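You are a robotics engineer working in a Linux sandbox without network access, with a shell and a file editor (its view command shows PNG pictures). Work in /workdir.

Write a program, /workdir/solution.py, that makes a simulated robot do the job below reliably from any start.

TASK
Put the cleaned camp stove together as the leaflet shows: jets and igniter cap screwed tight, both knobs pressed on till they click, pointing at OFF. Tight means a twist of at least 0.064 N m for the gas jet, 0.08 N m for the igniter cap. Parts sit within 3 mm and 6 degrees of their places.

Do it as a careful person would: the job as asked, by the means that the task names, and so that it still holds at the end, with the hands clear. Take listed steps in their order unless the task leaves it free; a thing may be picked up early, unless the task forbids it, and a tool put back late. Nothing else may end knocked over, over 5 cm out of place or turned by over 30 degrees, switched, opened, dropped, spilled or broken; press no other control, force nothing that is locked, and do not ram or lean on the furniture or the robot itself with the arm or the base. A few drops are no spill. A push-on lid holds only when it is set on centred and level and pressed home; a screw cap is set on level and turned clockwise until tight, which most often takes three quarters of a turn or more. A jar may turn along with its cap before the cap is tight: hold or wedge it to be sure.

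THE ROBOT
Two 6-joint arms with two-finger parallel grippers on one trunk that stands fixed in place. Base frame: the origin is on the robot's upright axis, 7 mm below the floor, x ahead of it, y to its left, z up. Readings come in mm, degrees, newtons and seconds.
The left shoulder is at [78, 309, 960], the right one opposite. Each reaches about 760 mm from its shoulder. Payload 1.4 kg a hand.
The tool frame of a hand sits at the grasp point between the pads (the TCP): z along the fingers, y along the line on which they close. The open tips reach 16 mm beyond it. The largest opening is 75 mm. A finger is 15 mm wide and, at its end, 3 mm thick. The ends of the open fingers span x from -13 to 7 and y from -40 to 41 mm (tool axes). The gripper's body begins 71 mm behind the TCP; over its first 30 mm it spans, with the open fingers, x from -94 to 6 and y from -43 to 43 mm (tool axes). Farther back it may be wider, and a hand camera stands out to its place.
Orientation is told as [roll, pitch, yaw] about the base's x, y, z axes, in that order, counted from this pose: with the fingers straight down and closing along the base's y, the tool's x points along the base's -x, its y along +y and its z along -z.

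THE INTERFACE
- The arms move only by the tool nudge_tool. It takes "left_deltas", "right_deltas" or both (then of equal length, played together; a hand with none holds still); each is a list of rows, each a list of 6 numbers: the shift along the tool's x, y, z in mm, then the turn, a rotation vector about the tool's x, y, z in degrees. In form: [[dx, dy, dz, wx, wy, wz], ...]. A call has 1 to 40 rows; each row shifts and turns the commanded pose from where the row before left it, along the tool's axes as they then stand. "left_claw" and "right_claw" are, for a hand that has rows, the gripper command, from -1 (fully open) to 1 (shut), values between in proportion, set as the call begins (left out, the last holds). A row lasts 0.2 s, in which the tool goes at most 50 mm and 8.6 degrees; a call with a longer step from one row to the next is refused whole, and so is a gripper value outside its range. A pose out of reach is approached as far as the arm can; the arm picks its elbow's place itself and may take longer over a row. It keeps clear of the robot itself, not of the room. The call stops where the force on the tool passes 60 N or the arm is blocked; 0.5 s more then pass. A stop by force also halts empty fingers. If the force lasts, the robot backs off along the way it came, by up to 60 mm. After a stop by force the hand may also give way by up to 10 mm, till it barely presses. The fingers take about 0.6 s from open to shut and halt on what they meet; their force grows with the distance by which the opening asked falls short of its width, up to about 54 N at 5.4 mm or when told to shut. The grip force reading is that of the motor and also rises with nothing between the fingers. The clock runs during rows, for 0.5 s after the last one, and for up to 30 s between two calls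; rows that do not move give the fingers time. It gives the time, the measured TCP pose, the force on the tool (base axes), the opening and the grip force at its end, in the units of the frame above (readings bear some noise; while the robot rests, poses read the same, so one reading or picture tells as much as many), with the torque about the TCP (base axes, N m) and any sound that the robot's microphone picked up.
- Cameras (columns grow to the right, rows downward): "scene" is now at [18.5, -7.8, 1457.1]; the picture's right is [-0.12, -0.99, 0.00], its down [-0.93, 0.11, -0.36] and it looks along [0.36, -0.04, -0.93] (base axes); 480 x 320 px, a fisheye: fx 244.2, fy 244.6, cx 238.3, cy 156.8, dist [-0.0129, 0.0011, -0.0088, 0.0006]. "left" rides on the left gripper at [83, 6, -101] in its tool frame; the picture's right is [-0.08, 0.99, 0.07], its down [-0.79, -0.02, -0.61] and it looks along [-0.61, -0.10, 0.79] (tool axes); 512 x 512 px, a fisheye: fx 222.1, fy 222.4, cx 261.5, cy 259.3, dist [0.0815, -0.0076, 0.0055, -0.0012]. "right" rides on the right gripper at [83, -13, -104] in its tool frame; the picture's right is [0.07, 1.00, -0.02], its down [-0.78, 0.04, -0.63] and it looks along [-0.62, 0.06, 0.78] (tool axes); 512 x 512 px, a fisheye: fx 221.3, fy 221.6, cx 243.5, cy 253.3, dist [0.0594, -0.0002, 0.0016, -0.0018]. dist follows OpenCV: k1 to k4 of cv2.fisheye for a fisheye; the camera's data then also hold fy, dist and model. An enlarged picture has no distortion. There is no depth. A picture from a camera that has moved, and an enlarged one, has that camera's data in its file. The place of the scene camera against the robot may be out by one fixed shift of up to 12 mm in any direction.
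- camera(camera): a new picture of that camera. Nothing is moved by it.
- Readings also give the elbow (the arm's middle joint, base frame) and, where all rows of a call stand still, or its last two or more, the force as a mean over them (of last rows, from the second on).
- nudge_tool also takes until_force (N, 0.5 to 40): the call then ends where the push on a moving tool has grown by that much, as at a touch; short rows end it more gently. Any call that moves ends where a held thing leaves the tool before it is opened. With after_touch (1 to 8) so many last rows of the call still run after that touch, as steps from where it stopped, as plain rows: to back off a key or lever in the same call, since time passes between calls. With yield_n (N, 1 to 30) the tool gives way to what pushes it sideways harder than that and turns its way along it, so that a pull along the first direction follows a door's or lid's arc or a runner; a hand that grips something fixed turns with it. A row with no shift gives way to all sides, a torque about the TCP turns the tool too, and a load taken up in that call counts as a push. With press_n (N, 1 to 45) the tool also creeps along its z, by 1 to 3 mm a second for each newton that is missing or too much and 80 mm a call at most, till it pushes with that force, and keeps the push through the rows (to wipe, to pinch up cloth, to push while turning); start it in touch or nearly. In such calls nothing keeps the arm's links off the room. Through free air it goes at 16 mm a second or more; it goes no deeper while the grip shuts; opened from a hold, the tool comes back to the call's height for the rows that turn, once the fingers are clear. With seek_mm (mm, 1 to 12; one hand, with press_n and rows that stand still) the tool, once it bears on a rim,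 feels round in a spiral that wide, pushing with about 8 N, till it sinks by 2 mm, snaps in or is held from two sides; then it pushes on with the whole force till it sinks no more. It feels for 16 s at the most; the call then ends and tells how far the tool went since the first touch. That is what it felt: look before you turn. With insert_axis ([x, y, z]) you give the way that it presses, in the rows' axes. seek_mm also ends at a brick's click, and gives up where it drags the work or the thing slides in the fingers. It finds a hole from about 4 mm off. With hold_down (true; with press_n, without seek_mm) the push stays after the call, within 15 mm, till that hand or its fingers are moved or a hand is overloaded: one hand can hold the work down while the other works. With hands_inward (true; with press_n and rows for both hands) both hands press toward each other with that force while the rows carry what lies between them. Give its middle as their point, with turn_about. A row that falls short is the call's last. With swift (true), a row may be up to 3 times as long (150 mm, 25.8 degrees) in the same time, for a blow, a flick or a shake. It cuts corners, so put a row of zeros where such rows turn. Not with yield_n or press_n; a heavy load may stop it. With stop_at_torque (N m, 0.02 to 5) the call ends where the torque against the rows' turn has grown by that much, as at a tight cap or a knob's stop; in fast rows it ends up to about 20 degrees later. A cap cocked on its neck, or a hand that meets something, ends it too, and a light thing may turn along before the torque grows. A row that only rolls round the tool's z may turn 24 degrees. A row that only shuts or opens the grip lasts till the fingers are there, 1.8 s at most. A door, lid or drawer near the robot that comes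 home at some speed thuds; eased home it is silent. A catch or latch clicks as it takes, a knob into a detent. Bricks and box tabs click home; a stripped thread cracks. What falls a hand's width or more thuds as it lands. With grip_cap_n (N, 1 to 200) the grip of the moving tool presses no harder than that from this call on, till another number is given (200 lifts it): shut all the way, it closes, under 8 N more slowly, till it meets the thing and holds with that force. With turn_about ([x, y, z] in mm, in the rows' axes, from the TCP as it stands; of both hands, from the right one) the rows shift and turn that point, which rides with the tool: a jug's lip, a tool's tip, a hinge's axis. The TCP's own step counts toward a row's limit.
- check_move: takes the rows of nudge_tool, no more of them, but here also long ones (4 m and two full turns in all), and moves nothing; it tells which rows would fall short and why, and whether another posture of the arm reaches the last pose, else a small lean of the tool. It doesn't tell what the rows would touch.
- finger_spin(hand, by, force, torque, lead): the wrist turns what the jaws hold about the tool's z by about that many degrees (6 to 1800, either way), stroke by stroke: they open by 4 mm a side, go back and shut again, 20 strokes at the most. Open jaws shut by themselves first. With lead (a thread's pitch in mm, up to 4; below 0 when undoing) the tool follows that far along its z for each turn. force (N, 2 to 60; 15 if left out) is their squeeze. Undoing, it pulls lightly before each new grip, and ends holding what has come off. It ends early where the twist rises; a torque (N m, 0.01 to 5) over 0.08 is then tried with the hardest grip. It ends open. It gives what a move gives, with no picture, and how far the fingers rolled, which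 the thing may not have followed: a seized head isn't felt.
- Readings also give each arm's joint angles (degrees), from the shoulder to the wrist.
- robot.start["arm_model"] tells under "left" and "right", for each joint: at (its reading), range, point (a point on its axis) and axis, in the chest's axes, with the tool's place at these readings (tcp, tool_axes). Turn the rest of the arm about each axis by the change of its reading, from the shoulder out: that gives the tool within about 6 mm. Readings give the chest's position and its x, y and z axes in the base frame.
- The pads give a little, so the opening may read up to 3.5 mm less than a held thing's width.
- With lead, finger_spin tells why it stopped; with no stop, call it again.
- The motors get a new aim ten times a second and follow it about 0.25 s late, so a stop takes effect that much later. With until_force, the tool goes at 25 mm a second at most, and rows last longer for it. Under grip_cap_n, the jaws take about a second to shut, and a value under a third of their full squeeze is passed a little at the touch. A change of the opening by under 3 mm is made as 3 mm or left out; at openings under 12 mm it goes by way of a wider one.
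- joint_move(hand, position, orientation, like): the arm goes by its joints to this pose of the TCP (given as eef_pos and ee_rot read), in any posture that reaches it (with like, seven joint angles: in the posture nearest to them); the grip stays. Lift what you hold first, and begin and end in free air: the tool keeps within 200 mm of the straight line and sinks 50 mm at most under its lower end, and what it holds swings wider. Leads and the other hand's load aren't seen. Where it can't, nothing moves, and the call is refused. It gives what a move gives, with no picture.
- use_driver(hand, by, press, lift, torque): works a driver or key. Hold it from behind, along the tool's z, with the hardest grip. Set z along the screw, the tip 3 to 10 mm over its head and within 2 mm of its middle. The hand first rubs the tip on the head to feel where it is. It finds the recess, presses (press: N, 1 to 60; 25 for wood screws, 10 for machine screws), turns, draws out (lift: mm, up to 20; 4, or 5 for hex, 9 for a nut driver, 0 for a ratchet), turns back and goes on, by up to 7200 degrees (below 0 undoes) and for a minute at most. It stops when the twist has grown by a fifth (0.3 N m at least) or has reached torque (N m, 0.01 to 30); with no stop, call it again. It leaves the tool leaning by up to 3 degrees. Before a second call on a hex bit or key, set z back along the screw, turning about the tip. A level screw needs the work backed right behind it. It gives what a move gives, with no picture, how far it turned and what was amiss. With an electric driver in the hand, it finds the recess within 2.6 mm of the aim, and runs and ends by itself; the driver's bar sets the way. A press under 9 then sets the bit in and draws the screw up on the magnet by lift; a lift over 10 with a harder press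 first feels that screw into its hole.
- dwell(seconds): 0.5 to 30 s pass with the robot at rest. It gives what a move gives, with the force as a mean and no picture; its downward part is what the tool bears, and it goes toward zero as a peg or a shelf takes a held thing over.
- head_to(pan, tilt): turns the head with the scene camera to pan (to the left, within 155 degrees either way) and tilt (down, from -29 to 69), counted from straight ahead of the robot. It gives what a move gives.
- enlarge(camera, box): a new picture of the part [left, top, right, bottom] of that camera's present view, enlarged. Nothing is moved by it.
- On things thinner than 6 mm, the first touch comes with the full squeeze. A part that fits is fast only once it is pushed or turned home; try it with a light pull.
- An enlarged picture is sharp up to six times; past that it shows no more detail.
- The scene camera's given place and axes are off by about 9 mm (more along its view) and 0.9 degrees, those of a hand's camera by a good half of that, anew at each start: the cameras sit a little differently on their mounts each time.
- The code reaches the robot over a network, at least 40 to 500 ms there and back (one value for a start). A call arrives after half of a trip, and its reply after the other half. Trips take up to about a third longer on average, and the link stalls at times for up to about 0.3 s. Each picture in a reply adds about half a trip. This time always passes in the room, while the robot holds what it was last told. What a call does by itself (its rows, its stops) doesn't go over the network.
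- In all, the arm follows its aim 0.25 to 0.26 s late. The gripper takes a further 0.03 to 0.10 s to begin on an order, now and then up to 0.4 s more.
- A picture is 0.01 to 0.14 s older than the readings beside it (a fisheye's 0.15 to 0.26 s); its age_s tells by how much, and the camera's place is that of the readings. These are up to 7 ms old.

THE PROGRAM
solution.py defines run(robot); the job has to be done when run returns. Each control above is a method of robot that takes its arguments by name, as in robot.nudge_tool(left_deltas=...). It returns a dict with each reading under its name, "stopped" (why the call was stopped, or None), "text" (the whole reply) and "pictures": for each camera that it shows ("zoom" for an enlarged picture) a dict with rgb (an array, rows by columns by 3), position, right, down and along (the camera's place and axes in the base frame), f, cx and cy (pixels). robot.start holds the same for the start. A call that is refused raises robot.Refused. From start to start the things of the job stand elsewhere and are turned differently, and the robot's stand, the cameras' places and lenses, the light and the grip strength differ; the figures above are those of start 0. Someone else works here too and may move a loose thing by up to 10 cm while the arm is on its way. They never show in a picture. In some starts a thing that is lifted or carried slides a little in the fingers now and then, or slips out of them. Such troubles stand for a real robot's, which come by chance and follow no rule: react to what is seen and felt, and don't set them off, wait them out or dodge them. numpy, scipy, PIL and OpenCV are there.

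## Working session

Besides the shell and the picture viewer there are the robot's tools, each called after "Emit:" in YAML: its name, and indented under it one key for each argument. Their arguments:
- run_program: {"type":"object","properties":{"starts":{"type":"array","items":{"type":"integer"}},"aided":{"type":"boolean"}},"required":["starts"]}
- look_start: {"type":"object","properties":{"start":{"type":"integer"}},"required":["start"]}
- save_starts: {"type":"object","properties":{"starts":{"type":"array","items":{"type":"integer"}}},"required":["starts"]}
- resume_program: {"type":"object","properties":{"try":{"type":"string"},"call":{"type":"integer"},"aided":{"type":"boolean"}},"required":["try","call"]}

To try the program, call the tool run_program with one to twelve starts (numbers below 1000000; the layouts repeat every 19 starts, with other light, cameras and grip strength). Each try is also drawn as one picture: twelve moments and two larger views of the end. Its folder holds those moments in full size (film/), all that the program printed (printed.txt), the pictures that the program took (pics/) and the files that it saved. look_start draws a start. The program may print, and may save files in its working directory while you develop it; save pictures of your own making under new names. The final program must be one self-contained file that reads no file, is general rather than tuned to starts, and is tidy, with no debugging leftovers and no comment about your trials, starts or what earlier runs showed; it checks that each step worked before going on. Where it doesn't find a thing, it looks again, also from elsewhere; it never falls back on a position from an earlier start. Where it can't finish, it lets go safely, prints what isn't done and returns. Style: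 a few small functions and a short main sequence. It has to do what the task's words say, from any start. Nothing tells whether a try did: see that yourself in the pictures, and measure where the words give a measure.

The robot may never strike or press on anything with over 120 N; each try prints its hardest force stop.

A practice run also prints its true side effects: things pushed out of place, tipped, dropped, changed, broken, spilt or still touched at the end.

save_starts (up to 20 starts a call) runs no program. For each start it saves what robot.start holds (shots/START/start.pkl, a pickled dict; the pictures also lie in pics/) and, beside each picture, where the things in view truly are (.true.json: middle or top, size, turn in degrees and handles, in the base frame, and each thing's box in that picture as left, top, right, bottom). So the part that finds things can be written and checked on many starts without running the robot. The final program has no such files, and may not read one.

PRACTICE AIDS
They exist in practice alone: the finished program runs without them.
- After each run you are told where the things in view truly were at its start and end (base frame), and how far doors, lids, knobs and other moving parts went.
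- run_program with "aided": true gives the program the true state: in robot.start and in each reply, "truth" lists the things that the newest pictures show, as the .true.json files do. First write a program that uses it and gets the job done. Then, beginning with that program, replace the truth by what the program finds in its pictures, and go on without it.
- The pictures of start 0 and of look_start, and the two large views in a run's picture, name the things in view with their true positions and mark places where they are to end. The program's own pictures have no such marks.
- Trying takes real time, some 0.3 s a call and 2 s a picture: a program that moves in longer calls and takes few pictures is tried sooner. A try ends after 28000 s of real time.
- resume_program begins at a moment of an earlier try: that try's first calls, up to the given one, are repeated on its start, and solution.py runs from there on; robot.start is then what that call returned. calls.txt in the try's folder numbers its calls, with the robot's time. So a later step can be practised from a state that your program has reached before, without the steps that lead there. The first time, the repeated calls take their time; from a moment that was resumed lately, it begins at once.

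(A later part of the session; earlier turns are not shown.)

Emit:
run_program:
  starts: [38,23,34,20,25,27,31,32,33,35]
  aided: true

```text
start 38: the program ran to its end; ended at 1394 s after 649 calls; force stops 0; side effects: none; picture: runs/036_start38/film.png
truly, at the start (base frame, mm): camp stove middle [572.0, -49.0, 795.0], turned 13.0 degrees; small burner head middle [567.0, 199.0, 772.0], turned -14.0 degrees; small flame ring middle [473.0, 224.0, 773.0], turned 39.0 degrees; small burner cap middle [457.0, 306.0, 770.0], turned 98.0 degrees; pan support middle [689.0, 214.0, 789.0], turned 104.0 degrees; large burner head middle [528.0, -342.0, 772.0], turned 40.0 degrees; large flame ring middle [444.0, -347.0, 773.0], turned -77.0 degrees; large burner cap middle [418.0, -458.0, 770.0], turned 165.0 degrees; pan support middle [657.0, -346.0, 789.0], turned -174.0 degrees; gas jet middle [535.0, 154.0, 770.0], turned -117.0 degrees; gas knob middle [458.0, 129.0, 775.0], turned -42.0 degrees; gas knob middle [419.0, -276.0, 775.0], turned 147.0 degrees; igniter cap middle [532.0, 295.0, 772.0], turned -23.0 degrees; beige parts tray middle [560.0, -370.0, 764.0], turned -92.0 degrees; beige parts tray middle [594.0, 232.0, 764.0], turned -85.0 degrees
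truly, at the end (base frame, mm): camp stove middle [570.0, -41.0, 795.0], turned 20.0 degrees; small burner head middle [488.0, -46.0, 817.0], turned 19.0 degrees; small flame ring middle [486.0, -51.0, 832.0], turned -26.0 degrees; small burner cap middle [485.0, -52.0, 845.0], turned 83.0 degrees; pan support middle [641.0, 4.0, 834.0], turned 20.0 degrees; large burner head middle [642.0, 7.0, 817.0], turned 20.0 degrees; large flame ring middle [640.0, 3.0, 832.0], turned -46.0 degrees; large burner cap middle [641.0, 4.0, 845.0], turned -101.0 degrees; pan support middle [486.0, -52.0, 834.0], turned -160.0 degrees; gas knob middle [522.0, -151.0, 820.0], turned 20.0 degrees; gas knob middle [677.0, -96.0, 820.0], turned 19.0 degrees; igniter cap middle [599.0, -124.0, 817.0], turned -27.0 degrees; beige parts tray middle [560.0, -370.0, 764.0], turned -92.0 degrees

start 23: the program ran to its end; ended at 1078 s after 646 calls; force stops 0; side effects: none; picture: runs/036_start23/film.png
truly, at the start (base frame, mm): camp stove middle [538.0, 92.0, 789.0], turned 1.0 degrees; small burner head middle [464.0, 335.0, 767.0], turned 14.0 degrees; small flame ring middle [369.0, 429.0, 767.0], turned -147.0 degrees; small burner cap middle [402.0, 323.0, 764.0], turned 111.0 degrees; pan support middle [610.0, 326.0, 783.0], turned -84.0 degrees; large burner head middle [503.0, -223.0, 767.0], turned 14.0 degrees; large flame ring middle [421.0, -315.0, 767.0], turned -117.0 degrees; large burner cap middle [386.0, -238.0, 764.0], turned 162.0 degrees; pan support middle [608.0, -243.0, 783.0], turned -9.0 degrees; gas jet middle [461.0, 257.0, 764.0], turned 114.0 degrees; gas knob middle [369.0, 282.0, 770.0], turned -91.0 degrees; gas jet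 middle [462.0, -152.0, 764.0], turned -42.0 degrees; gas knob middle [409.0, -184.0, 770.0], turned -26.0 degrees; igniter cap middle [485.0, 429.0, 766.0], turned 13.0 degrees; beige parts tray middle [512.0, 362.0, 758.0], turned -87.0 degrees; beige parts tray middle [530.0, -247.0, 758.0], turned -86.0 degrees
truly, at the end (base frame, mm): camp stove middle [495.0, 91.0, 789.0], turned 4.0 degrees; small burner head middle [416.0, 108.0, 812.0], turned 4.0 degrees; small flame ring middle [412.0, 104.0, 826.0], turned -137.0 degrees; small burner cap middle [411.0, 103.0, 839.0], turned 102.0 degrees; pan support middle [575.0, 116.0, 828.0], turned -86.0 degrees; large burner head middle [580.0, 118.0, 812.0], turned 4.0 degrees; large flame ring middle [576.0, 114.0, 826.0], turned 2.0 degrees; large burner cap middle [577.0, 114.0, 839.0], turned -163.0 degrees; pan support middle [412.0, 104.0, 828.0], turned 94.0 degrees; gas knob middle [583.0, 9.0, 815.0], turned 7.0 degrees; gas knob middle [419.0, -1.0, 815.0], turned 3.0 degrees; igniter cap middle [501.0, 4.0, 811.0], turned -16.0 degrees; beige parts tray middle [512.0, 362.0, 758.0], turned -87.0 degrees; beige parts tray middle [529.0, -247.0, 758.0], turned -86.0 degrees
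Stopped because a pose was out of reach. Not put on: nothing.

start 34: the program ran to its end; ended at 1479 s after 804 calls; force stops 0; side effects: none; picture: runs/036_start34/film.png
truly, at the start (base frame, mm): camp stove middle [613.0, -76.0, 781.0], turned -177.0 degrees; small burner head middle [548.0, 233.0, 758.0], turned 50.0 degrees; small flame ring middle [462.0, 311.0, 759.0], turned 96.0 degrees; small burner cap middle [488.0, 199.0, 756.0], turned 91.0 degrees; pan support middle [688.0, 232.0, 775.0], turned -161.0 degrees; large burner head middle [526.0, -345.0, 758.0], turned -129.0 degrees; large flame ring middle [431.0, -343.0, 759.0], turned -172.0 degrees; large burner cap middle [460.0, -415.0, 756.0], turned -52.0 degrees; pan support middle [650.0, -343.0, 775.0], turned -108.0 degrees; gas knob middle [492.0, 131.0, 761.0], turned 49.0 degrees; gas jet middle [512.0, -288.0, 756.0], turned 105.0 degrees; gas knob middle [432.0, -275.0, 761.0], turned -113.0 degrees; igniter cap middle [580.0, 289.0, 758.0], turned -100.0 degrees; beige parts tray middle [574.0, -358.0, 750.0], turned -92.0 degrees
truly, at the end (base frame, mm): camp stove middle [559.0, -77.0, 781.0], turned 178.0 degrees; small burner head middle [637.0, -102.0, 803.0], turned 178.0 degrees; small flame ring middle [641.0, -98.0, 818.0], turned -20.0 degrees; small burner cap middle [642.0, -98.0, 831.0], turned 25.0 degrees; pan support middle [477.0, -93.0, 820.0], turned 178.0 degrees; large burner head middle [473.0, -95.0, 803.0], turned 177.0 degrees; large flame ring middle [476.0, -93.0, 818.0], turned -133.0 degrees; large burner cap middle [476.0, -93.0, 831.0], turned -16.0 degrees; pan support middle [640.0, -98.0, 820.0], turned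 -92.0 degrees; gas knob middle [644.0, 8.0, 807.0], turned 166.0 degrees; gas knob middle [432.0, -275.0, 761.0], turned -113.0 degrees; igniter cap middle [562.0, 11.0, 803.0], turned -128.0 degrees; beige parts tray middle [574.0, -358.0, 750.0], turned -92.0 degrees
Stopped because the small gas knob sits badly. Not put on: small gas knob, large gas knob.

start 20: the program ran to its end; ended at 1282 s after 644 calls; force stops 0; side effects: none; picture: runs/036_start20/film.png
truly, at the start (base frame, mm): camp stove middle [488.0, -130.0, 795.0], turned -97.0 degrees; small burner head middle [495.0, 184.0, 773.0], turned -21.0 degrees; small flame ring middle [430.0, 273.0, 773.0], turned 86.0 degrees; small burner cap middle [415.0, 177.0, 770.0], turned -113.0 degrees; pan support middle [624.0, 127.0, 789.0], turned 0.0 degrees; large burner head middle [432.0, -443.0, 773.0], turned -115.0 degrees; large flame ring middle [347.0, -427.0, 773.0], turned -103.0 degrees; large burner cap middle [351.0, -515.0, 770.0], turned -76.0 degrees; pan support middle [581.0, -410.0, 789.0], turned 73.0 degrees; gas jet middle [505.0, 84.0, 770.0], turned -151.0 degrees; gas knob middle [426.0, 101.0, 776.0], turned -28.0 degrees; gas jet middle [465.0, -350.0, 770.0], turned -20.0 degrees; gas knob middle [385.0, -338.0, 776.0], turned -157.0 degrees; igniter cap middle [507.0, 261.0, 772.0], turned 134.0 degrees; beige parts tray middle [483.0, -444.0, 764.0], turned -97.0 degrees; beige parts tray middle [550.0, 171.0, 764.0], turned -97.0 degrees
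truly, at the end (base frame, mm): camp stove middle [488.0, -130.0, 795.0], turned -97.0 degrees; small burner head middle [519.0, -54.0, 818.0], turned -98.0 degrees; small flame ring middle [515.0, -50.0, 832.0], turned 9.0 degrees; small burner cap middle [514.0, -50.0, 845.0], turned -137.0 degrees; pan support middle [515.0, -50.0, 834.0], turned -7.0 degrees; large burner head middle [499.0, -216.0, 818.0], turned -96.0 degrees; large flame ring middle [497.0, -213.0, 832.0], turned -108.0 degrees; large burner cap middle [497.0, -213.0, 845.0], turned 16.0 degrees; pan support middle [496.0, -214.0, 834.0], turned 83.0 degrees; gas knob middle [410.0, -38.0, 821.0], turned -97.0 degrees; gas knob middle [391.0, -201.0, 821.0], turned -97.0 degrees; igniter cap middle [401.0, -120.0, 817.0], turned 126.0 degrees; beige parts tray middle [483.0, -444.0, 764.0], turned -97.0 degrees

start 25: the program ran to its end; ended at 1086 s after 602 calls; force stops 0; side effects: none; picture: runs/036_start25/film.png
truly, at the start (base frame, mm): camp stove middle [556.0, -116.0, 788.0], turned -96.0 degrees; small burner head middle [544.0, 207.0, 766.0], turned 140.0 degrees; small flame ring middle [481.0, 264.0, 766.0], turned -20.0 degrees; small burner cap middle [458.0, 199.0, 763.0], turned -21.0 degrees; pan support middle [658.0, 162.0, 782.0], turned -110.0 degrees; large burner head middle [499.0, -396.0, 766.0], turned -158.0 degrees; large flame ring middle [398.0, -391.0, 766.0], turned 126.0 degrees; large burner cap middle [422.0, -478.0, 763.0], turned -86.0 degrees; pan support middle [608.0, -424.0, 782.0], turned -102.0 degrees; gas jet middle [531.0, 132.0, 763.0], turned 168.0 degrees; gas knob middle [471.0, 128.0, 769.0], turned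 -116.0 degrees; gas jet middle [485.0, -334.0, 763.0], turned -54.0 degrees; gas knob middle [410.0, -333.0, 769.0], turned 161.0 degrees; igniter cap middle [566.0, 260.0, 765.0], turned 46.0 degrees; beige parts tray middle [536.0, -425.0, 757.0], turned -96.0 degrees; beige parts tray middle [597.0, 192.0, 757.0], turned -96.0 degrees
truly, at the end (base frame, mm): camp stove middle [556.0, -115.0, 788.0], turned -96.0 degrees; small burner head middle [584.0, -40.0, 811.0], turned -95.0 degrees; small flame ring middle [581.0, -35.0, 825.0], turned -28.0 degrees; small burner cap middle [581.0, -35.0, 838.0], turned -52.0 degrees; pan support middle [581.0, -36.0, 827.0], turned -95.0 degrees; large burner head middle [568.0, -202.0, 811.0], turned -95.0 degrees; large flame ring middle [565.0, -199.0, 825.0], turned 99.0 degrees; large burner cap middle [566.0, -199.0, 838.0], turned -66.0 degrees; pan support middle [565.0, -199.0, 827.0], turned -96.0 degrees; gas knob middle [476.0, -25.0, 814.0], turned -95.0 degrees; gas knob middle [461.0, -189.0, 814.0], turned -96.0 degrees; igniter cap middle [469.0, -107.0, 810.0], turned 39.0 degrees; beige parts tray middle [536.0, -425.0, 757.0], turned -96.0 degrees

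start 27: the program ran to its end; ended at 1044 s after 585 calls; force stops 0; side effects: none; picture: runs/036_start27/film.png
truly, at the start (base frame, mm): camp stove middle [547.0, 1.0, 786.0], turned -85.0 degrees; small burner head middle [475.0, 302.0, 763.0], turned 114.0 degrees; small flame ring middle [401.0, 273.0, 764.0], turned 25.0 degrees; small burner cap middle [398.0, 361.0, 761.0], turned -99.0 degrees; pan support middle [605.0, 314.0, 780.0], turned -85.0 degrees; large burner head middle [615.0, -289.0, 763.0], turned 169.0 degrees; large flame ring middle [537.0, -294.0, 764.0], turned -95.0 degrees; large burner cap middle [542.0, -392.0, 761.0], turned -12.0 degrees; pan support middle [749.0, -269.0, 780.0], turned 95.0 degrees; gas jet middle [481.0, 236.0, 761.0], turned 9.0 degrees; gas knob middle [391.0, 216.0, 766.0], turned 5.0 degrees; gas knob middle [520.0, -213.0, 766.0], turned 81.0 degrees; igniter cap middle [458.0, 383.0, 763.0], turned -80.0 degrees; beige parts tray middle [527.0, 315.0, 755.0], turned -84.0 degrees
truly, at the end (base frame, mm): camp stove middle [545.0, 2.0, 786.0], turned -86.0 degrees; small burner head middle [562.0, 81.0, 808.0], turned -86.0 degrees; small flame ring middle [558.0, 85.0, 823.0], turned -39.0 degrees; small burner cap middle [558.0, 84.0, 836.0], turned -130.0 degrees; pan support middle [557.0, 84.0, 825.0], turned -86.0 degrees; large burner head middle [572.0, -81.0, 808.0], turned -84.0 degrees; large flame ring middle [570.0, -78.0, 823.0], turned -91.0 degrees; large burner cap middle [571.0, -79.0, 836.0], turned 79.0 degrees; pan support middle [569.0, -79.0, 825.0], turned 94.0 degrees; gas knob middle [451.0, 77.0, 812.0], turned -86.0 degrees; gas knob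 middle [464.0, -87.0, 812.0], turned -85.0 degrees; igniter cap middle [458.0, -5.0, 808.0], turned -82.0 degrees; beige parts tray middle [527.0, 315.0, 755.0], turned -84.0 degrees

start 31: the program ran to its end; ended at 1112 s after 564 calls; force stops 0; side effects: none; picture: runs/036_start31/film.png
truly, at the start (base frame, mm): camp stove middle [553.0, 100.0, 798.0], turned -84.0 degrees; small burner head middle [465.0, 400.0, 775.0], turned -143.0 degrees; small flame ring middle [388.0, 445.0, 776.0], turned 164.0 degrees; small burner cap middle [410.0, 376.0, 773.0], turned 176.0 degrees; pan support middle [616.0, 413.0, 792.0], turned 12.0 degrees; large burner head middle [553.0, -223.0, 775.0], turned -45.0 degrees; large flame ring middle [473.0, -282.0, 776.0], turned 25.0 degrees; large burner cap middle [471.0, -188.0, 773.0], turned 93.0 degrees; pan support middle [675.0, -155.0, 792.0], turned -87.0 degrees; gas jet middle [474.0, 344.0, 773.0], turned 15.0 degrees; gas knob middle [418.0, 314.0, 778.0], turned -110.0 degrees; gas jet middle [527.0, -111.0, 773.0], turned -89.0 degrees; gas knob middle [465.0, -112.0, 778.0], turned 110.0 degrees; igniter cap middle [489.0, 470.0, 775.0], turned 31.0 degrees; beige parts tray middle [523.0, 411.0, 767.0], turned -84.0 degrees; beige parts tray middle [586.0, -205.0, 767.0], turned -84.0 degrees
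truly, at the end (base frame, mm): camp stove middle [553.0, 100.0, 798.0], turned -84.0 degrees; small burner head middle [566.0, 181.0, 820.0], turned -83.0 degrees; small flame ring middle [561.0, 183.0, 835.0], turned 124.0 degrees; small burner cap middle [560.0, 183.0, 848.0], turned 156.0 degrees; pan support middle [562.0, 183.0, 837.0], turned 6.0 degrees; large burner head middle [584.0, 18.0, 820.0], turned -81.0 degrees; large flame ring middle [580.0, 20.0, 835.0], turned 41.0 degrees; large burner cap middle [579.0, 19.0, 848.0], turned 104.0 degrees; pan support middle [580.0, 20.0, 837.0], turned -83.0 degrees; gas knob middle [457.0, 172.0, 823.0], turned -84.0 degrees; gas knob middle [475.0, 9.0, 823.0], turned -84.0 degrees; igniter cap middle [466.0, 90.0, 820.0], turned 30.0 degrees; beige parts tray middle [523.0, 411.0, 767.0], turned -84.0 degrees

start 32: the program ran to its end; ended at 1125 s after 627 calls; force stops 0; side effects: none; picture: runs/036_start32/film.png
truly, at the start (base frame, mm): camp stove middle [514.0, 83.0, 793.0], turned -88.0 degrees; small burner head middle [518.0, 365.0, 770.0], turned 127.0 degrees; small flame ring middle [427.0, 362.0, 771.0], turned 50.0 degrees; small burner cap middle [447.0, 462.0, 767.0], turned 64.0 degrees; pan support middle [643.0, 362.0, 787.0], turned 100.0 degrees; large burner head middle [552.0, -203.0, 770.0], turned -175.0 degrees; large flame ring middle [457.0, -213.0, 771.0], turned -27.0 degrees; large burner cap middle [472.0, -317.0, 767.0], turned -57.0 degrees; pan support middle [678.0, -221.0, 787.0], turned 86.0 degrees; gas jet middle [492.0, 316.0, 768.0], turned -159.0 degrees; gas knob middle [440.0, 302.0, 773.0], turned -19.0 degrees; gas jet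 middle [542.0, -119.0, 768.0], turned -91.0 degrees; gas knob middle [471.0, -125.0, 773.0], turned -10.0 degrees; igniter cap middle [498.0, 494.0, 770.0], turned -125.0 degrees; beige parts tray middle [550.0, 393.0, 762.0], turned -89.0 degrees; beige parts tray middle [594.0, -226.0, 762.0], turned -89.0 degrees
truly, at the end (base frame, mm): camp stove middle [514.0, 83.0, 793.0], turned -88.0 degrees; small burner head middle [533.0, 161.0, 815.0], turned -86.0 degrees; small flame ring middle [530.0, 165.0, 830.0], turned 24.0 degrees; small burner cap middle [530.0, 165.0, 842.0], turned 26.0 degrees; pan support middle [530.0, 166.0, 832.0], turned 92.0 degrees; large burner head middle [538.0, -1.0, 815.0], turned -87.0 degrees; large flame ring middle [536.0, 2.0, 830.0], turned -21.0 degrees; large burner cap middle [536.0, 3.0, 842.0], turned 44.0 degrees; pan support middle [535.0, 1.0, 832.0], turned 92.0 degrees; gas knob middle [424.0, 162.0, 818.0], turned -90.0 degrees; gas knob middle [430.0, -2.0, 818.0], turned -89.0 degrees; igniter cap middle [427.0, 80.0, 815.0], turned 157.0 degrees; beige parts tray middle [550.0, 393.0, 762.0], turned -89.0 degrees

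start 33: the program ran to its end; ended at 950 s after 526 calls; force stops 0; side effects: none; picture: runs/036_start33/film.png
truly, at the start (base frame, mm): camp stove middle [518.0, -88.0, 791.0], turned -89.0 degrees; small burner head middle [497.0, 210.0, 768.0], turned 66.0 degrees; small flame ring middle [403.0, 300.0, 769.0], turned -156.0 degrees; small burner cap middle [431.0, 211.0, 766.0], turned -134.0 degrees; pan support middle [626.0, 220.0, 785.0], turned 167.0 degrees; large burner head middle [505.0, -412.0, 768.0], turned -163.0 degrees; large flame ring middle [440.0, -382.0, 769.0], turned -81.0 degrees; large burner cap middle [421.0, -455.0, 766.0], turned 143.0 degrees; pan support middle [633.0, -360.0, 785.0], turned -13.0 degrees; gas jet middle [503.0, 127.0, 766.0], turned -62.0 degrees; gas knob middle [407.0, 147.0, 771.0], turned -31.0 degrees; gas knob middle [408.0, -325.0, 771.0], turned -37.0 degrees; igniter cap middle [498.0, 272.0, 768.0], turned -54.0 degrees; beige parts tray middle [546.0, 222.0, 760.0], turned -90.0 degrees; beige parts tray middle [545.0, -398.0, 760.0], turned -90.0 degrees
truly, at the end (base frame, mm): camp stove middle [517.0, -87.0, 791.0], turned -89.0 degrees; small burner head middle [539.0, -8.0, 813.0], turned -90.0 degrees; small flame ring middle [535.0, -5.0, 828.0], turned 164.0 degrees; small burner cap middle [534.0, -5.0, 841.0], turned -144.0 degrees; pan support middle [534.0, -5.0, 830.0], turned -179.0 degrees; large burner head middle [540.0, -172.0, 813.0], turned -89.0 degrees; large flame ring middle [537.0, -168.0, 828.0], turned -75.0 degrees; large burner cap middle [537.0, -168.0, 841.0], turned 175.0 degrees; pan support middle [536.0, -168.0, 830.0], turned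 1.0 degrees; gas knob middle [428.0, -7.0, 816.0], turned -90.0 degrees; gas knob middle [431.0, -171.0, 816.0], turned -90.0 degrees; igniter cap middle [429.0, -89.0, 813.0], turned -62.0 degrees; beige parts tray middle [545.0, -398.0, 760.0], turned -90.0 degrees; beige parts tray middle [546.0, 222.0, 760.0], turned -90.0 degrees

start 35: the program ran to its end; ended at 1074 s after 646 calls; force stops 0; side effects: none; picture: runs/036_start35/film.png
truly, at the start (base frame, mm): camp stove middle [552.0, 35.0, 795.0], turned -86.0 degrees; small burner head middle [497.0, 351.0, 773.0], turned -16.0 degrees; small flame ring middle [397.0, 403.0, 773.0], turned -179.0 degrees; small burner cap middle [430.0, 327.0, 770.0], turned -163.0 degrees; pan support middle [629.0, 310.0, 789.0], turned -101.0 degrees; large burner head middle [528.0, -290.0, 773.0], turned 101.0 degrees; large flame ring middle [465.0, -371.0, 773.0], turned -96.0 degrees; large burner cap middle [453.0, -286.0, 770.0], turned -163.0 degrees; pan support middle [643.0, -234.0, 789.0], turned 20.0 degrees; gas jet middle [490.0, 250.0, 770.0], turned -106.0 degrees; gas knob middle [423.0, 265.0, 776.0], turned 96.0 degrees; gas knob middle [465.0, -204.0, 776.0], turned -142.0 degrees; igniter cap middle [477.0, 426.0, 772.0], turned -4.0 degrees; beige parts tray middle [540.0, 345.0, 764.0], turned -86.0 degrees; beige parts tray middle [584.0, -273.0, 764.0], turned -86.0 degrees
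truly, at the end (base frame, mm): camp stove middle [552.0, 37.0, 795.0], turned -85.0 degrees; small burner head middle [568.0, 117.0, 818.0], turned -86.0 degrees; small flame ring middle [564.0, 119.0, 832.0], turned 141.0 degrees; small burner cap middle [563.0, 119.0, 845.0], turned -172.0 degrees; pan support middle [563.0, 121.0, 834.0], turned -85.0 degrees; large burner head middle [581.0, -46.0, 818.0], turned -86.0 degrees; large flame ring middle [577.0, -43.0, 832.0], turned -15.0 degrees; large burner cap middle [576.0, -44.0, 845.0], turned -141.0 degrees; pan support middle [577.0, -44.0, 834.0], turned 4.0 degrees; gas knob middle [459.0, 112.0, 821.0], turned -87.0 degrees; gas knob middle [472.0, -52.0, 821.0], turned -85.0 degrees; igniter cap middle [465.0, 30.0, 817.0], turned -4.0 degrees; beige parts tray middle [540.0, 345.0, 764.0], turned -86.0 degrees; beige parts tray middle [584.0, -273.0, 764.0], turned -86.0 degrees
```

```bash
cd /workdir; sed -i 's/\\|tight\\|ANCHOR//' dev/S; dev/S 036; dev/T 036
```

```text
== 036_start20
[157 t369] TEXT nudge_tool stopped in row 6 (right hand): the held thing left the tool
[407 t844] TEXT nudge_tool stopped in row 6 (left hand): the held thing left the tool
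[418 t865] TEXT nudge_tool stopped in row 4 (left hand): the held thing left the tool
[429 t886] TEXT nudge_tool stopped in row 4 (left hand): the held thing left the tool
[440 t906] TEXT nudge_tool stopped in row 4 (left hand): the held thing left the tool
[451 t927] TEXT nudge_tool stopped in row 5 (left hand): the held thing left the tool
[462 t948] TEXT nudge_tool stopped in row 4 (left hand): the held thing left the tool
[473 t969] TEXT nudge_tool stopped in row 5 (left hand): the held thing left the tool
[484 t989] TEXT nudge_tool stopped in row 5 (left hand): the held thing left the tool
[485 t990] TROUBLE the igniter cap does not get tight
[512 t1029] TEXT nudge_tool stopped in row 5 (right hand): the held thing left the tool
[513 t1030] TROUBLE stopped in row 5 (right hand): the held thing left the tool
[542 t1085] TEXT nudge_tool stopped in row 22 (right hand): the held thing left the tool
[602 t1218] snap at 18
[630 t1265] snap at 18
sjet[-0.8 -0.3 -0.2 -55.] ljet[-0.7 0.7 -0.2 118.] shead[-0.9 0.8 0. -1.] lhead[-1.4 -0.5 0. 1.] sring[-0.9 0.7 -0.7 104.] lring[-0.6 -0.2 -0.7 -11.] scap[-0.9 0.7 -0.7 -41.] lcap[-0.7 0.7 -0.7 112.] ssupport[-0.8 -0.3 0. 90.] lsupport[0.4 -0.1 0. 180.] icap[0.7 0.1 0. -137.] sknob[0.2 -0.9 0. -0.] lknob[0.3 0.1 0. -0.] 
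hovers 13 stopovers 0
== 036_start23
[42 t79] PULL left [454.34 119.82 824.28 0. 0. -90.] [-34. 0. 0.]
[595 t1007] snap at 30
[628 t1056] snap at 36
[642 t1065] PUSH left [299.39 155.04 792.4 -0. -35. -21.73] [43.49 1. 0.]
[644 t1074] TEXT nudge_tool left hand out of reach, approached as far as the arm can: row 13 (row 13: the arm would meet the robot's body; short by 20.0 mm and 0.0 degree
ljet[0.1 0.4 -0.2 -169.] sjet[-0.9 0.5 -0.2 4.] lhead[-0.8 -0.7 0. -0.] shead[0.9 0.7 0. -0.] lring[-0.5 0.1 -0.7 -2.] sring[-0.8 1.5 -0.7 -140.] lcap[0.3 -2. -0.7 -167.] scap[-2. -0.4 -0.7 98.] lsupport[-0.5 1.1 0. -90.] ssupport[-0.9 0.5 0. 90.] icap[-0.1 0.5 0. -20.] lknob[0.1 -0.2 0. 3.] sknob[-0.2 1.2 0. -1.] 
hovers 14 stopovers 4
== 036_start25
[196 t402] TEXT nudge_tool stopped in row 3 (right hand): the held thing left the tool
[260 t519] TROUBLE the large burner head is not where it was expected
[555 t1019] snap at 42
[588 t1071] snap at 36
sjet[0.7 -0.7 -0.2 -93.] ljet[0.5 0.4 -0.2 73.] shead[0.9 -0.8 0. -0.] lhead[-0.2 -0.8 0. 1.] sring[-0.2 -1.8 -0.7 66.] lring[0.5 0.4 -0.7 -165.] scap[-0.2 -1.8 -0.7 44.] lcap[0.5 0.4 -0.7 30.] ssupport[0.8 -1.7 0. 1.] lsupport[0.6 -0.6 0. -0.] icap[1.1 0.3 0. 135.] sknob[0.9 -1.3 0. 1.] lknob[1.5 1. 0. -0.] 
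hovers 16 stopovers 2
== 036_start27
[512 t952] TEXT nudge_tool stopped in row 4 (right hand): the arm was blocked (hand on something outside)
[515 t956] TROUBLE stopped in row 4 (right hand): the arm was blocked (hand on something outside)
[571 t1030] snap at 24
ljet[-0.5 1.1 -0.2 151.] sjet[0.4 0.9 -0.2 83.] lhead[-0.3 -1.2 0. 1.] shead[0.1 0.2 0. -1.] lring[-0.2 -1.4 -0.7 -5.] sring[-0.7 -0. -0.7 47.] lcap[0. 1.6 -0.7 164.] scap[1.4 1.8 -0.7 -45.] lsupport[0.9 -0.5 0. -180.] ssupport[1.4 0.8 0. -1.] icap[-0.6 0.4 0. 4.] lknob[1.1 0.7 0. 1.] sknob[0.6 -0.8 0. 0.] 
hovers 16 stopovers 3
== 036_start31
[504 t1029] snap at 30
[512 t1043] TROUBLE the small gas knob is not where it was expected
[550 t1097] snap at 18
ljet[-0.5 1.3 -0.2 27.] sjet[-0.6 -0.6 -0.2 147.] lhead[-0.5 0.3 0. 3.] shead[-0.6 -0.5 0. 1.] lring[0.4 0.2 -0.7 125.] sring[-0.7 -1.6 -0.7 -153.] lcap[1.3 -0.9 -0.7 -172.] scap[0.2 -2.7 -0.7 -120.] lsupport[0.4 0.2 0. 1.] ssupport[0.4 -0.7 0. 90.] icap[0.9 0.1 0. 114.] lknob[0.3 0.6 0. 0.] sknob[0.4 -0.2 0. 0.] 
hovers 16 stopovers 1
== 036_start32
[464 t871] TEXT nudge_tool stopped in row 6 (left hand): the held thing left the tool
[471 t883] TEXT nudge_tool stopped in row 6 (left hand): the held thing left the tool
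[510 t961] TROUBLE the large gas knob is not where it was expected
[558 t1029] TEXT nudge_tool stopped in row 4 (right hand): the arm was blocked (hand on something outside)
[561 t1033] TROUBLE stopped in row 4 (right hand): the arm was blocked (hand on something outside)
[613 t1110] snap at 12
ljet[-0.3 0.9 -0.2 -42.] sjet[-0.4 0.6 -0.2 -59.] lhead[-0.7 0.3 0. -0.] shead[0.3 0.9 0. 1.] lring[-0.3 0.9 -0.7 67.] sring[-0.4 -0.4 -0.7 111.] lcap[-1.3 0.9 -0.7 132.] scap[0.6 0.6 -0.7 114.] lsupport[0.7 -0.2 0. 180.] ssupport[-0.4 0.6 0. 180.] icap[-0. 0.6 0. -115.] lknob[0. 0.8 0. -1.] sknob[-0.1 0.5 0. -2.] 
hovers 14 stopovers 3
== 036_start33
[187 t395] TROUBLE the small burner head is not where it was expected
[480 t886] snap at 24
[512 t934] snap at 24
ljet[0.3 -0.7 -0.2 4.] sjet[0.3 1.1 -0.2 27.] lhead[-0.1 0.7 0. 0.] shead[0.9 0.6 0. 0.] lring[0.3 -0.7 -0.7 15.] sring[0.3 0.1 -0.7 -107.] lcap[-0.6 1.3 -0.7 -96.] scap[0.3 1.1 -0.7 -55.] lsupport[0.3 0.3 0. 90.] ssupport[0.3 0.1 0. -90.] icap[0.5 -0.3 0. 27.] lknob[0.5 0.2 0. -1.] sknob[0.5 0.1 0. -1.] 
hovers 15 stopovers 2
== 036_start34
[43 t85] PULL right [523.97 -100.56 822.89 -0. -25. 30.] [-58. 0. 0.]
[192 t349] TEXT nudge_tool stopped in row 3 (right hand): the held thing left the tool
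[683 t1270] snap at 36
[687 t1274] TROUBLE the small gas knob sits badly
[703 t1304] TEXT nudge_tool left hand out of reach, approached as far as the arm can: row 15 (row 15: the arm is stretched; short by 7.0 mm and 1.0 degrees)
[704 t1305] TROUBLE a pose was out of reach
[739 t1359] TROUBLE the small gas knob sits badly
[768 t1410] TROUBLE the small gas knob sits badly
[801 t1466] TROUBLE the small gas knob sits badly
sjet[0.3 -0.1 -0.2 -42.] ljet[0.4 -0.4 -0.2 -110.] shead[1.6 1.5 0. -0.] lhead[-1.2 -0.8 0. -0.] sring[1.3 0.9 -0.7 163.] lring[0.4 0.6 -0.7 49.] scap[-1.7 -0.2 -0.7 -153.] lcap[0.4 0.6 -0.7 166.] ssupport[0.3 -0.1 0. 90.] lsupport[-0.6 0.6 0. -0.] icap[0.1 -0.4 0. 54.] sknob[0. -0.2 0. -12.] sknob[0. -0.2 0. -12.] sknob[0. -0.2 0. -12.] sknob[0. -0.2 0. -12.] 
hovers 19 stopovers 4
== 036_start35
[64 t116] TEXT nudge_tool stopped in row 4 (right hand): the held thing left the tool
[69 t128] TEXT nudge_tool stopped in row 1 (right hand): the held thing left the tool
[90 t178] TEXT nudge_tool stopped in row 4 (right hand): the held thing left the tool
[173 t339] TEXT nudge_tool stopped in row 9 (left hand): the held thing left the tool
[504 t874] TROUBLE the large gas knob does not click
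[530 t906] TEXT nudge_tool heard: pop
[554 t937] TEXT nudge_tool stopped in row 4 (right hand): the arm was blocked (hand on something outside)
[557 t942] TROUBLE stopped in row 4 (right hand): the arm was blocked (hand on something outside)
[632 t1060] snap at 18
ljet[-0.1 -0.4 -0.2 11.] sjet[0.4 0.9 -0.2 -30.] lhead[-0.4 -1.1 0. -1.] shead[0.1 0.1 0. 0.] lring[0.8 -1.5 -0.7 70.] sring[0.4 0.9 -0.7 -134.] lcap[0.8 -1.5 -0.7 -56.] scap[1.3 -0.2 -0.7 -87.] lsupport[0.9 -0.5 0. 90.] ssupport[-0.6 1. 0. 0.] icap[-0.6 0.4 0. 81.] lknob[-0.3 0.2 0. 0.] sknob[-0.8 1.6 0. -2.] 
hovers 14 stopovers 2
== 036_start38
[42 t92] PULL right [490.7 -37.86 831.83 0. -20. 40.] [-58. 0. 0.]
[566 t1236] snap at 42
[604 t1318] snap at 36
[618 t1328] PUSH left [322.69 -11.99 798.16 0. -40. -39.78] [54.82 -3.24 0.]
[621 t1343] PUSH right [359.03 -163.63 798.52 0. -35. 14.57] [54.82 -3.24 0.]
ljet[0.9 0.2 -0.2 -112.] sjet[0. 0.1 -0.2 11.] lhead[-1.5 0.5 0. 1.] shead[-1.4 1.3 0. -1.] lring[1.2 1.2 -0.7 -65.] sring[-0.7 1.3 -0.7 -44.] lcap[1.2 1.2 -0.7 -120.] scap[-1.9 0.6 -0.7 64.] lsupport[-0.8 1.6 0. 0.] ssupport[-1. 0.3 0. -179.] icap[-0.2 0.1 0. -46.] lknob[0.3 0.2 0. 0.] sknob[-0.6 0.1 0. 0.] 
hovers 14 stopovers 2
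036_start20 0 0 0 
036_start23 0 0 0 
036_start25 -1 0 0 
036_start27 1 0 1 
036_start31 1 -1 0 
036_start32 0 0 0 
036_start33 0 0 0 
036_start34 0 0 0 
036_start35 0 0 1 
036_start38 0 0 0 
```

```bash
cd /workdir && wc -l src/*.py && ls dev
```

```text
   95 src/a_geometry.py
  264 src/b_shapes.py
  175 src/c_vision.py
  254 src/d_arm.py
  214 src/e_survey.py
  374 src/f_handle.py
  157 src/g_job.py
 1533 total
L
M
R
S
T
__pycache__
ba.py
build.py
lib0.py
mont.py
parts0.py
sol.py
stoveviews.pkl
sub.py
t_cal.py
t_cal2.py
t_cal3.py
t_col.py
t_fing.py
t_hunt.py
t_id.py
t_k.py
t_k2.py
t_lay.py
t_ortho.py
t_parts.py
t_plan.py
t_r.py
t_scene.py
t_sm.py
t_spot.py
t_spot2.py
tools.py
vis0.py
x_a.py
x_b.py
x_c.py
x_dev.py
x_id.py
x_s.py
x_scene.py
```

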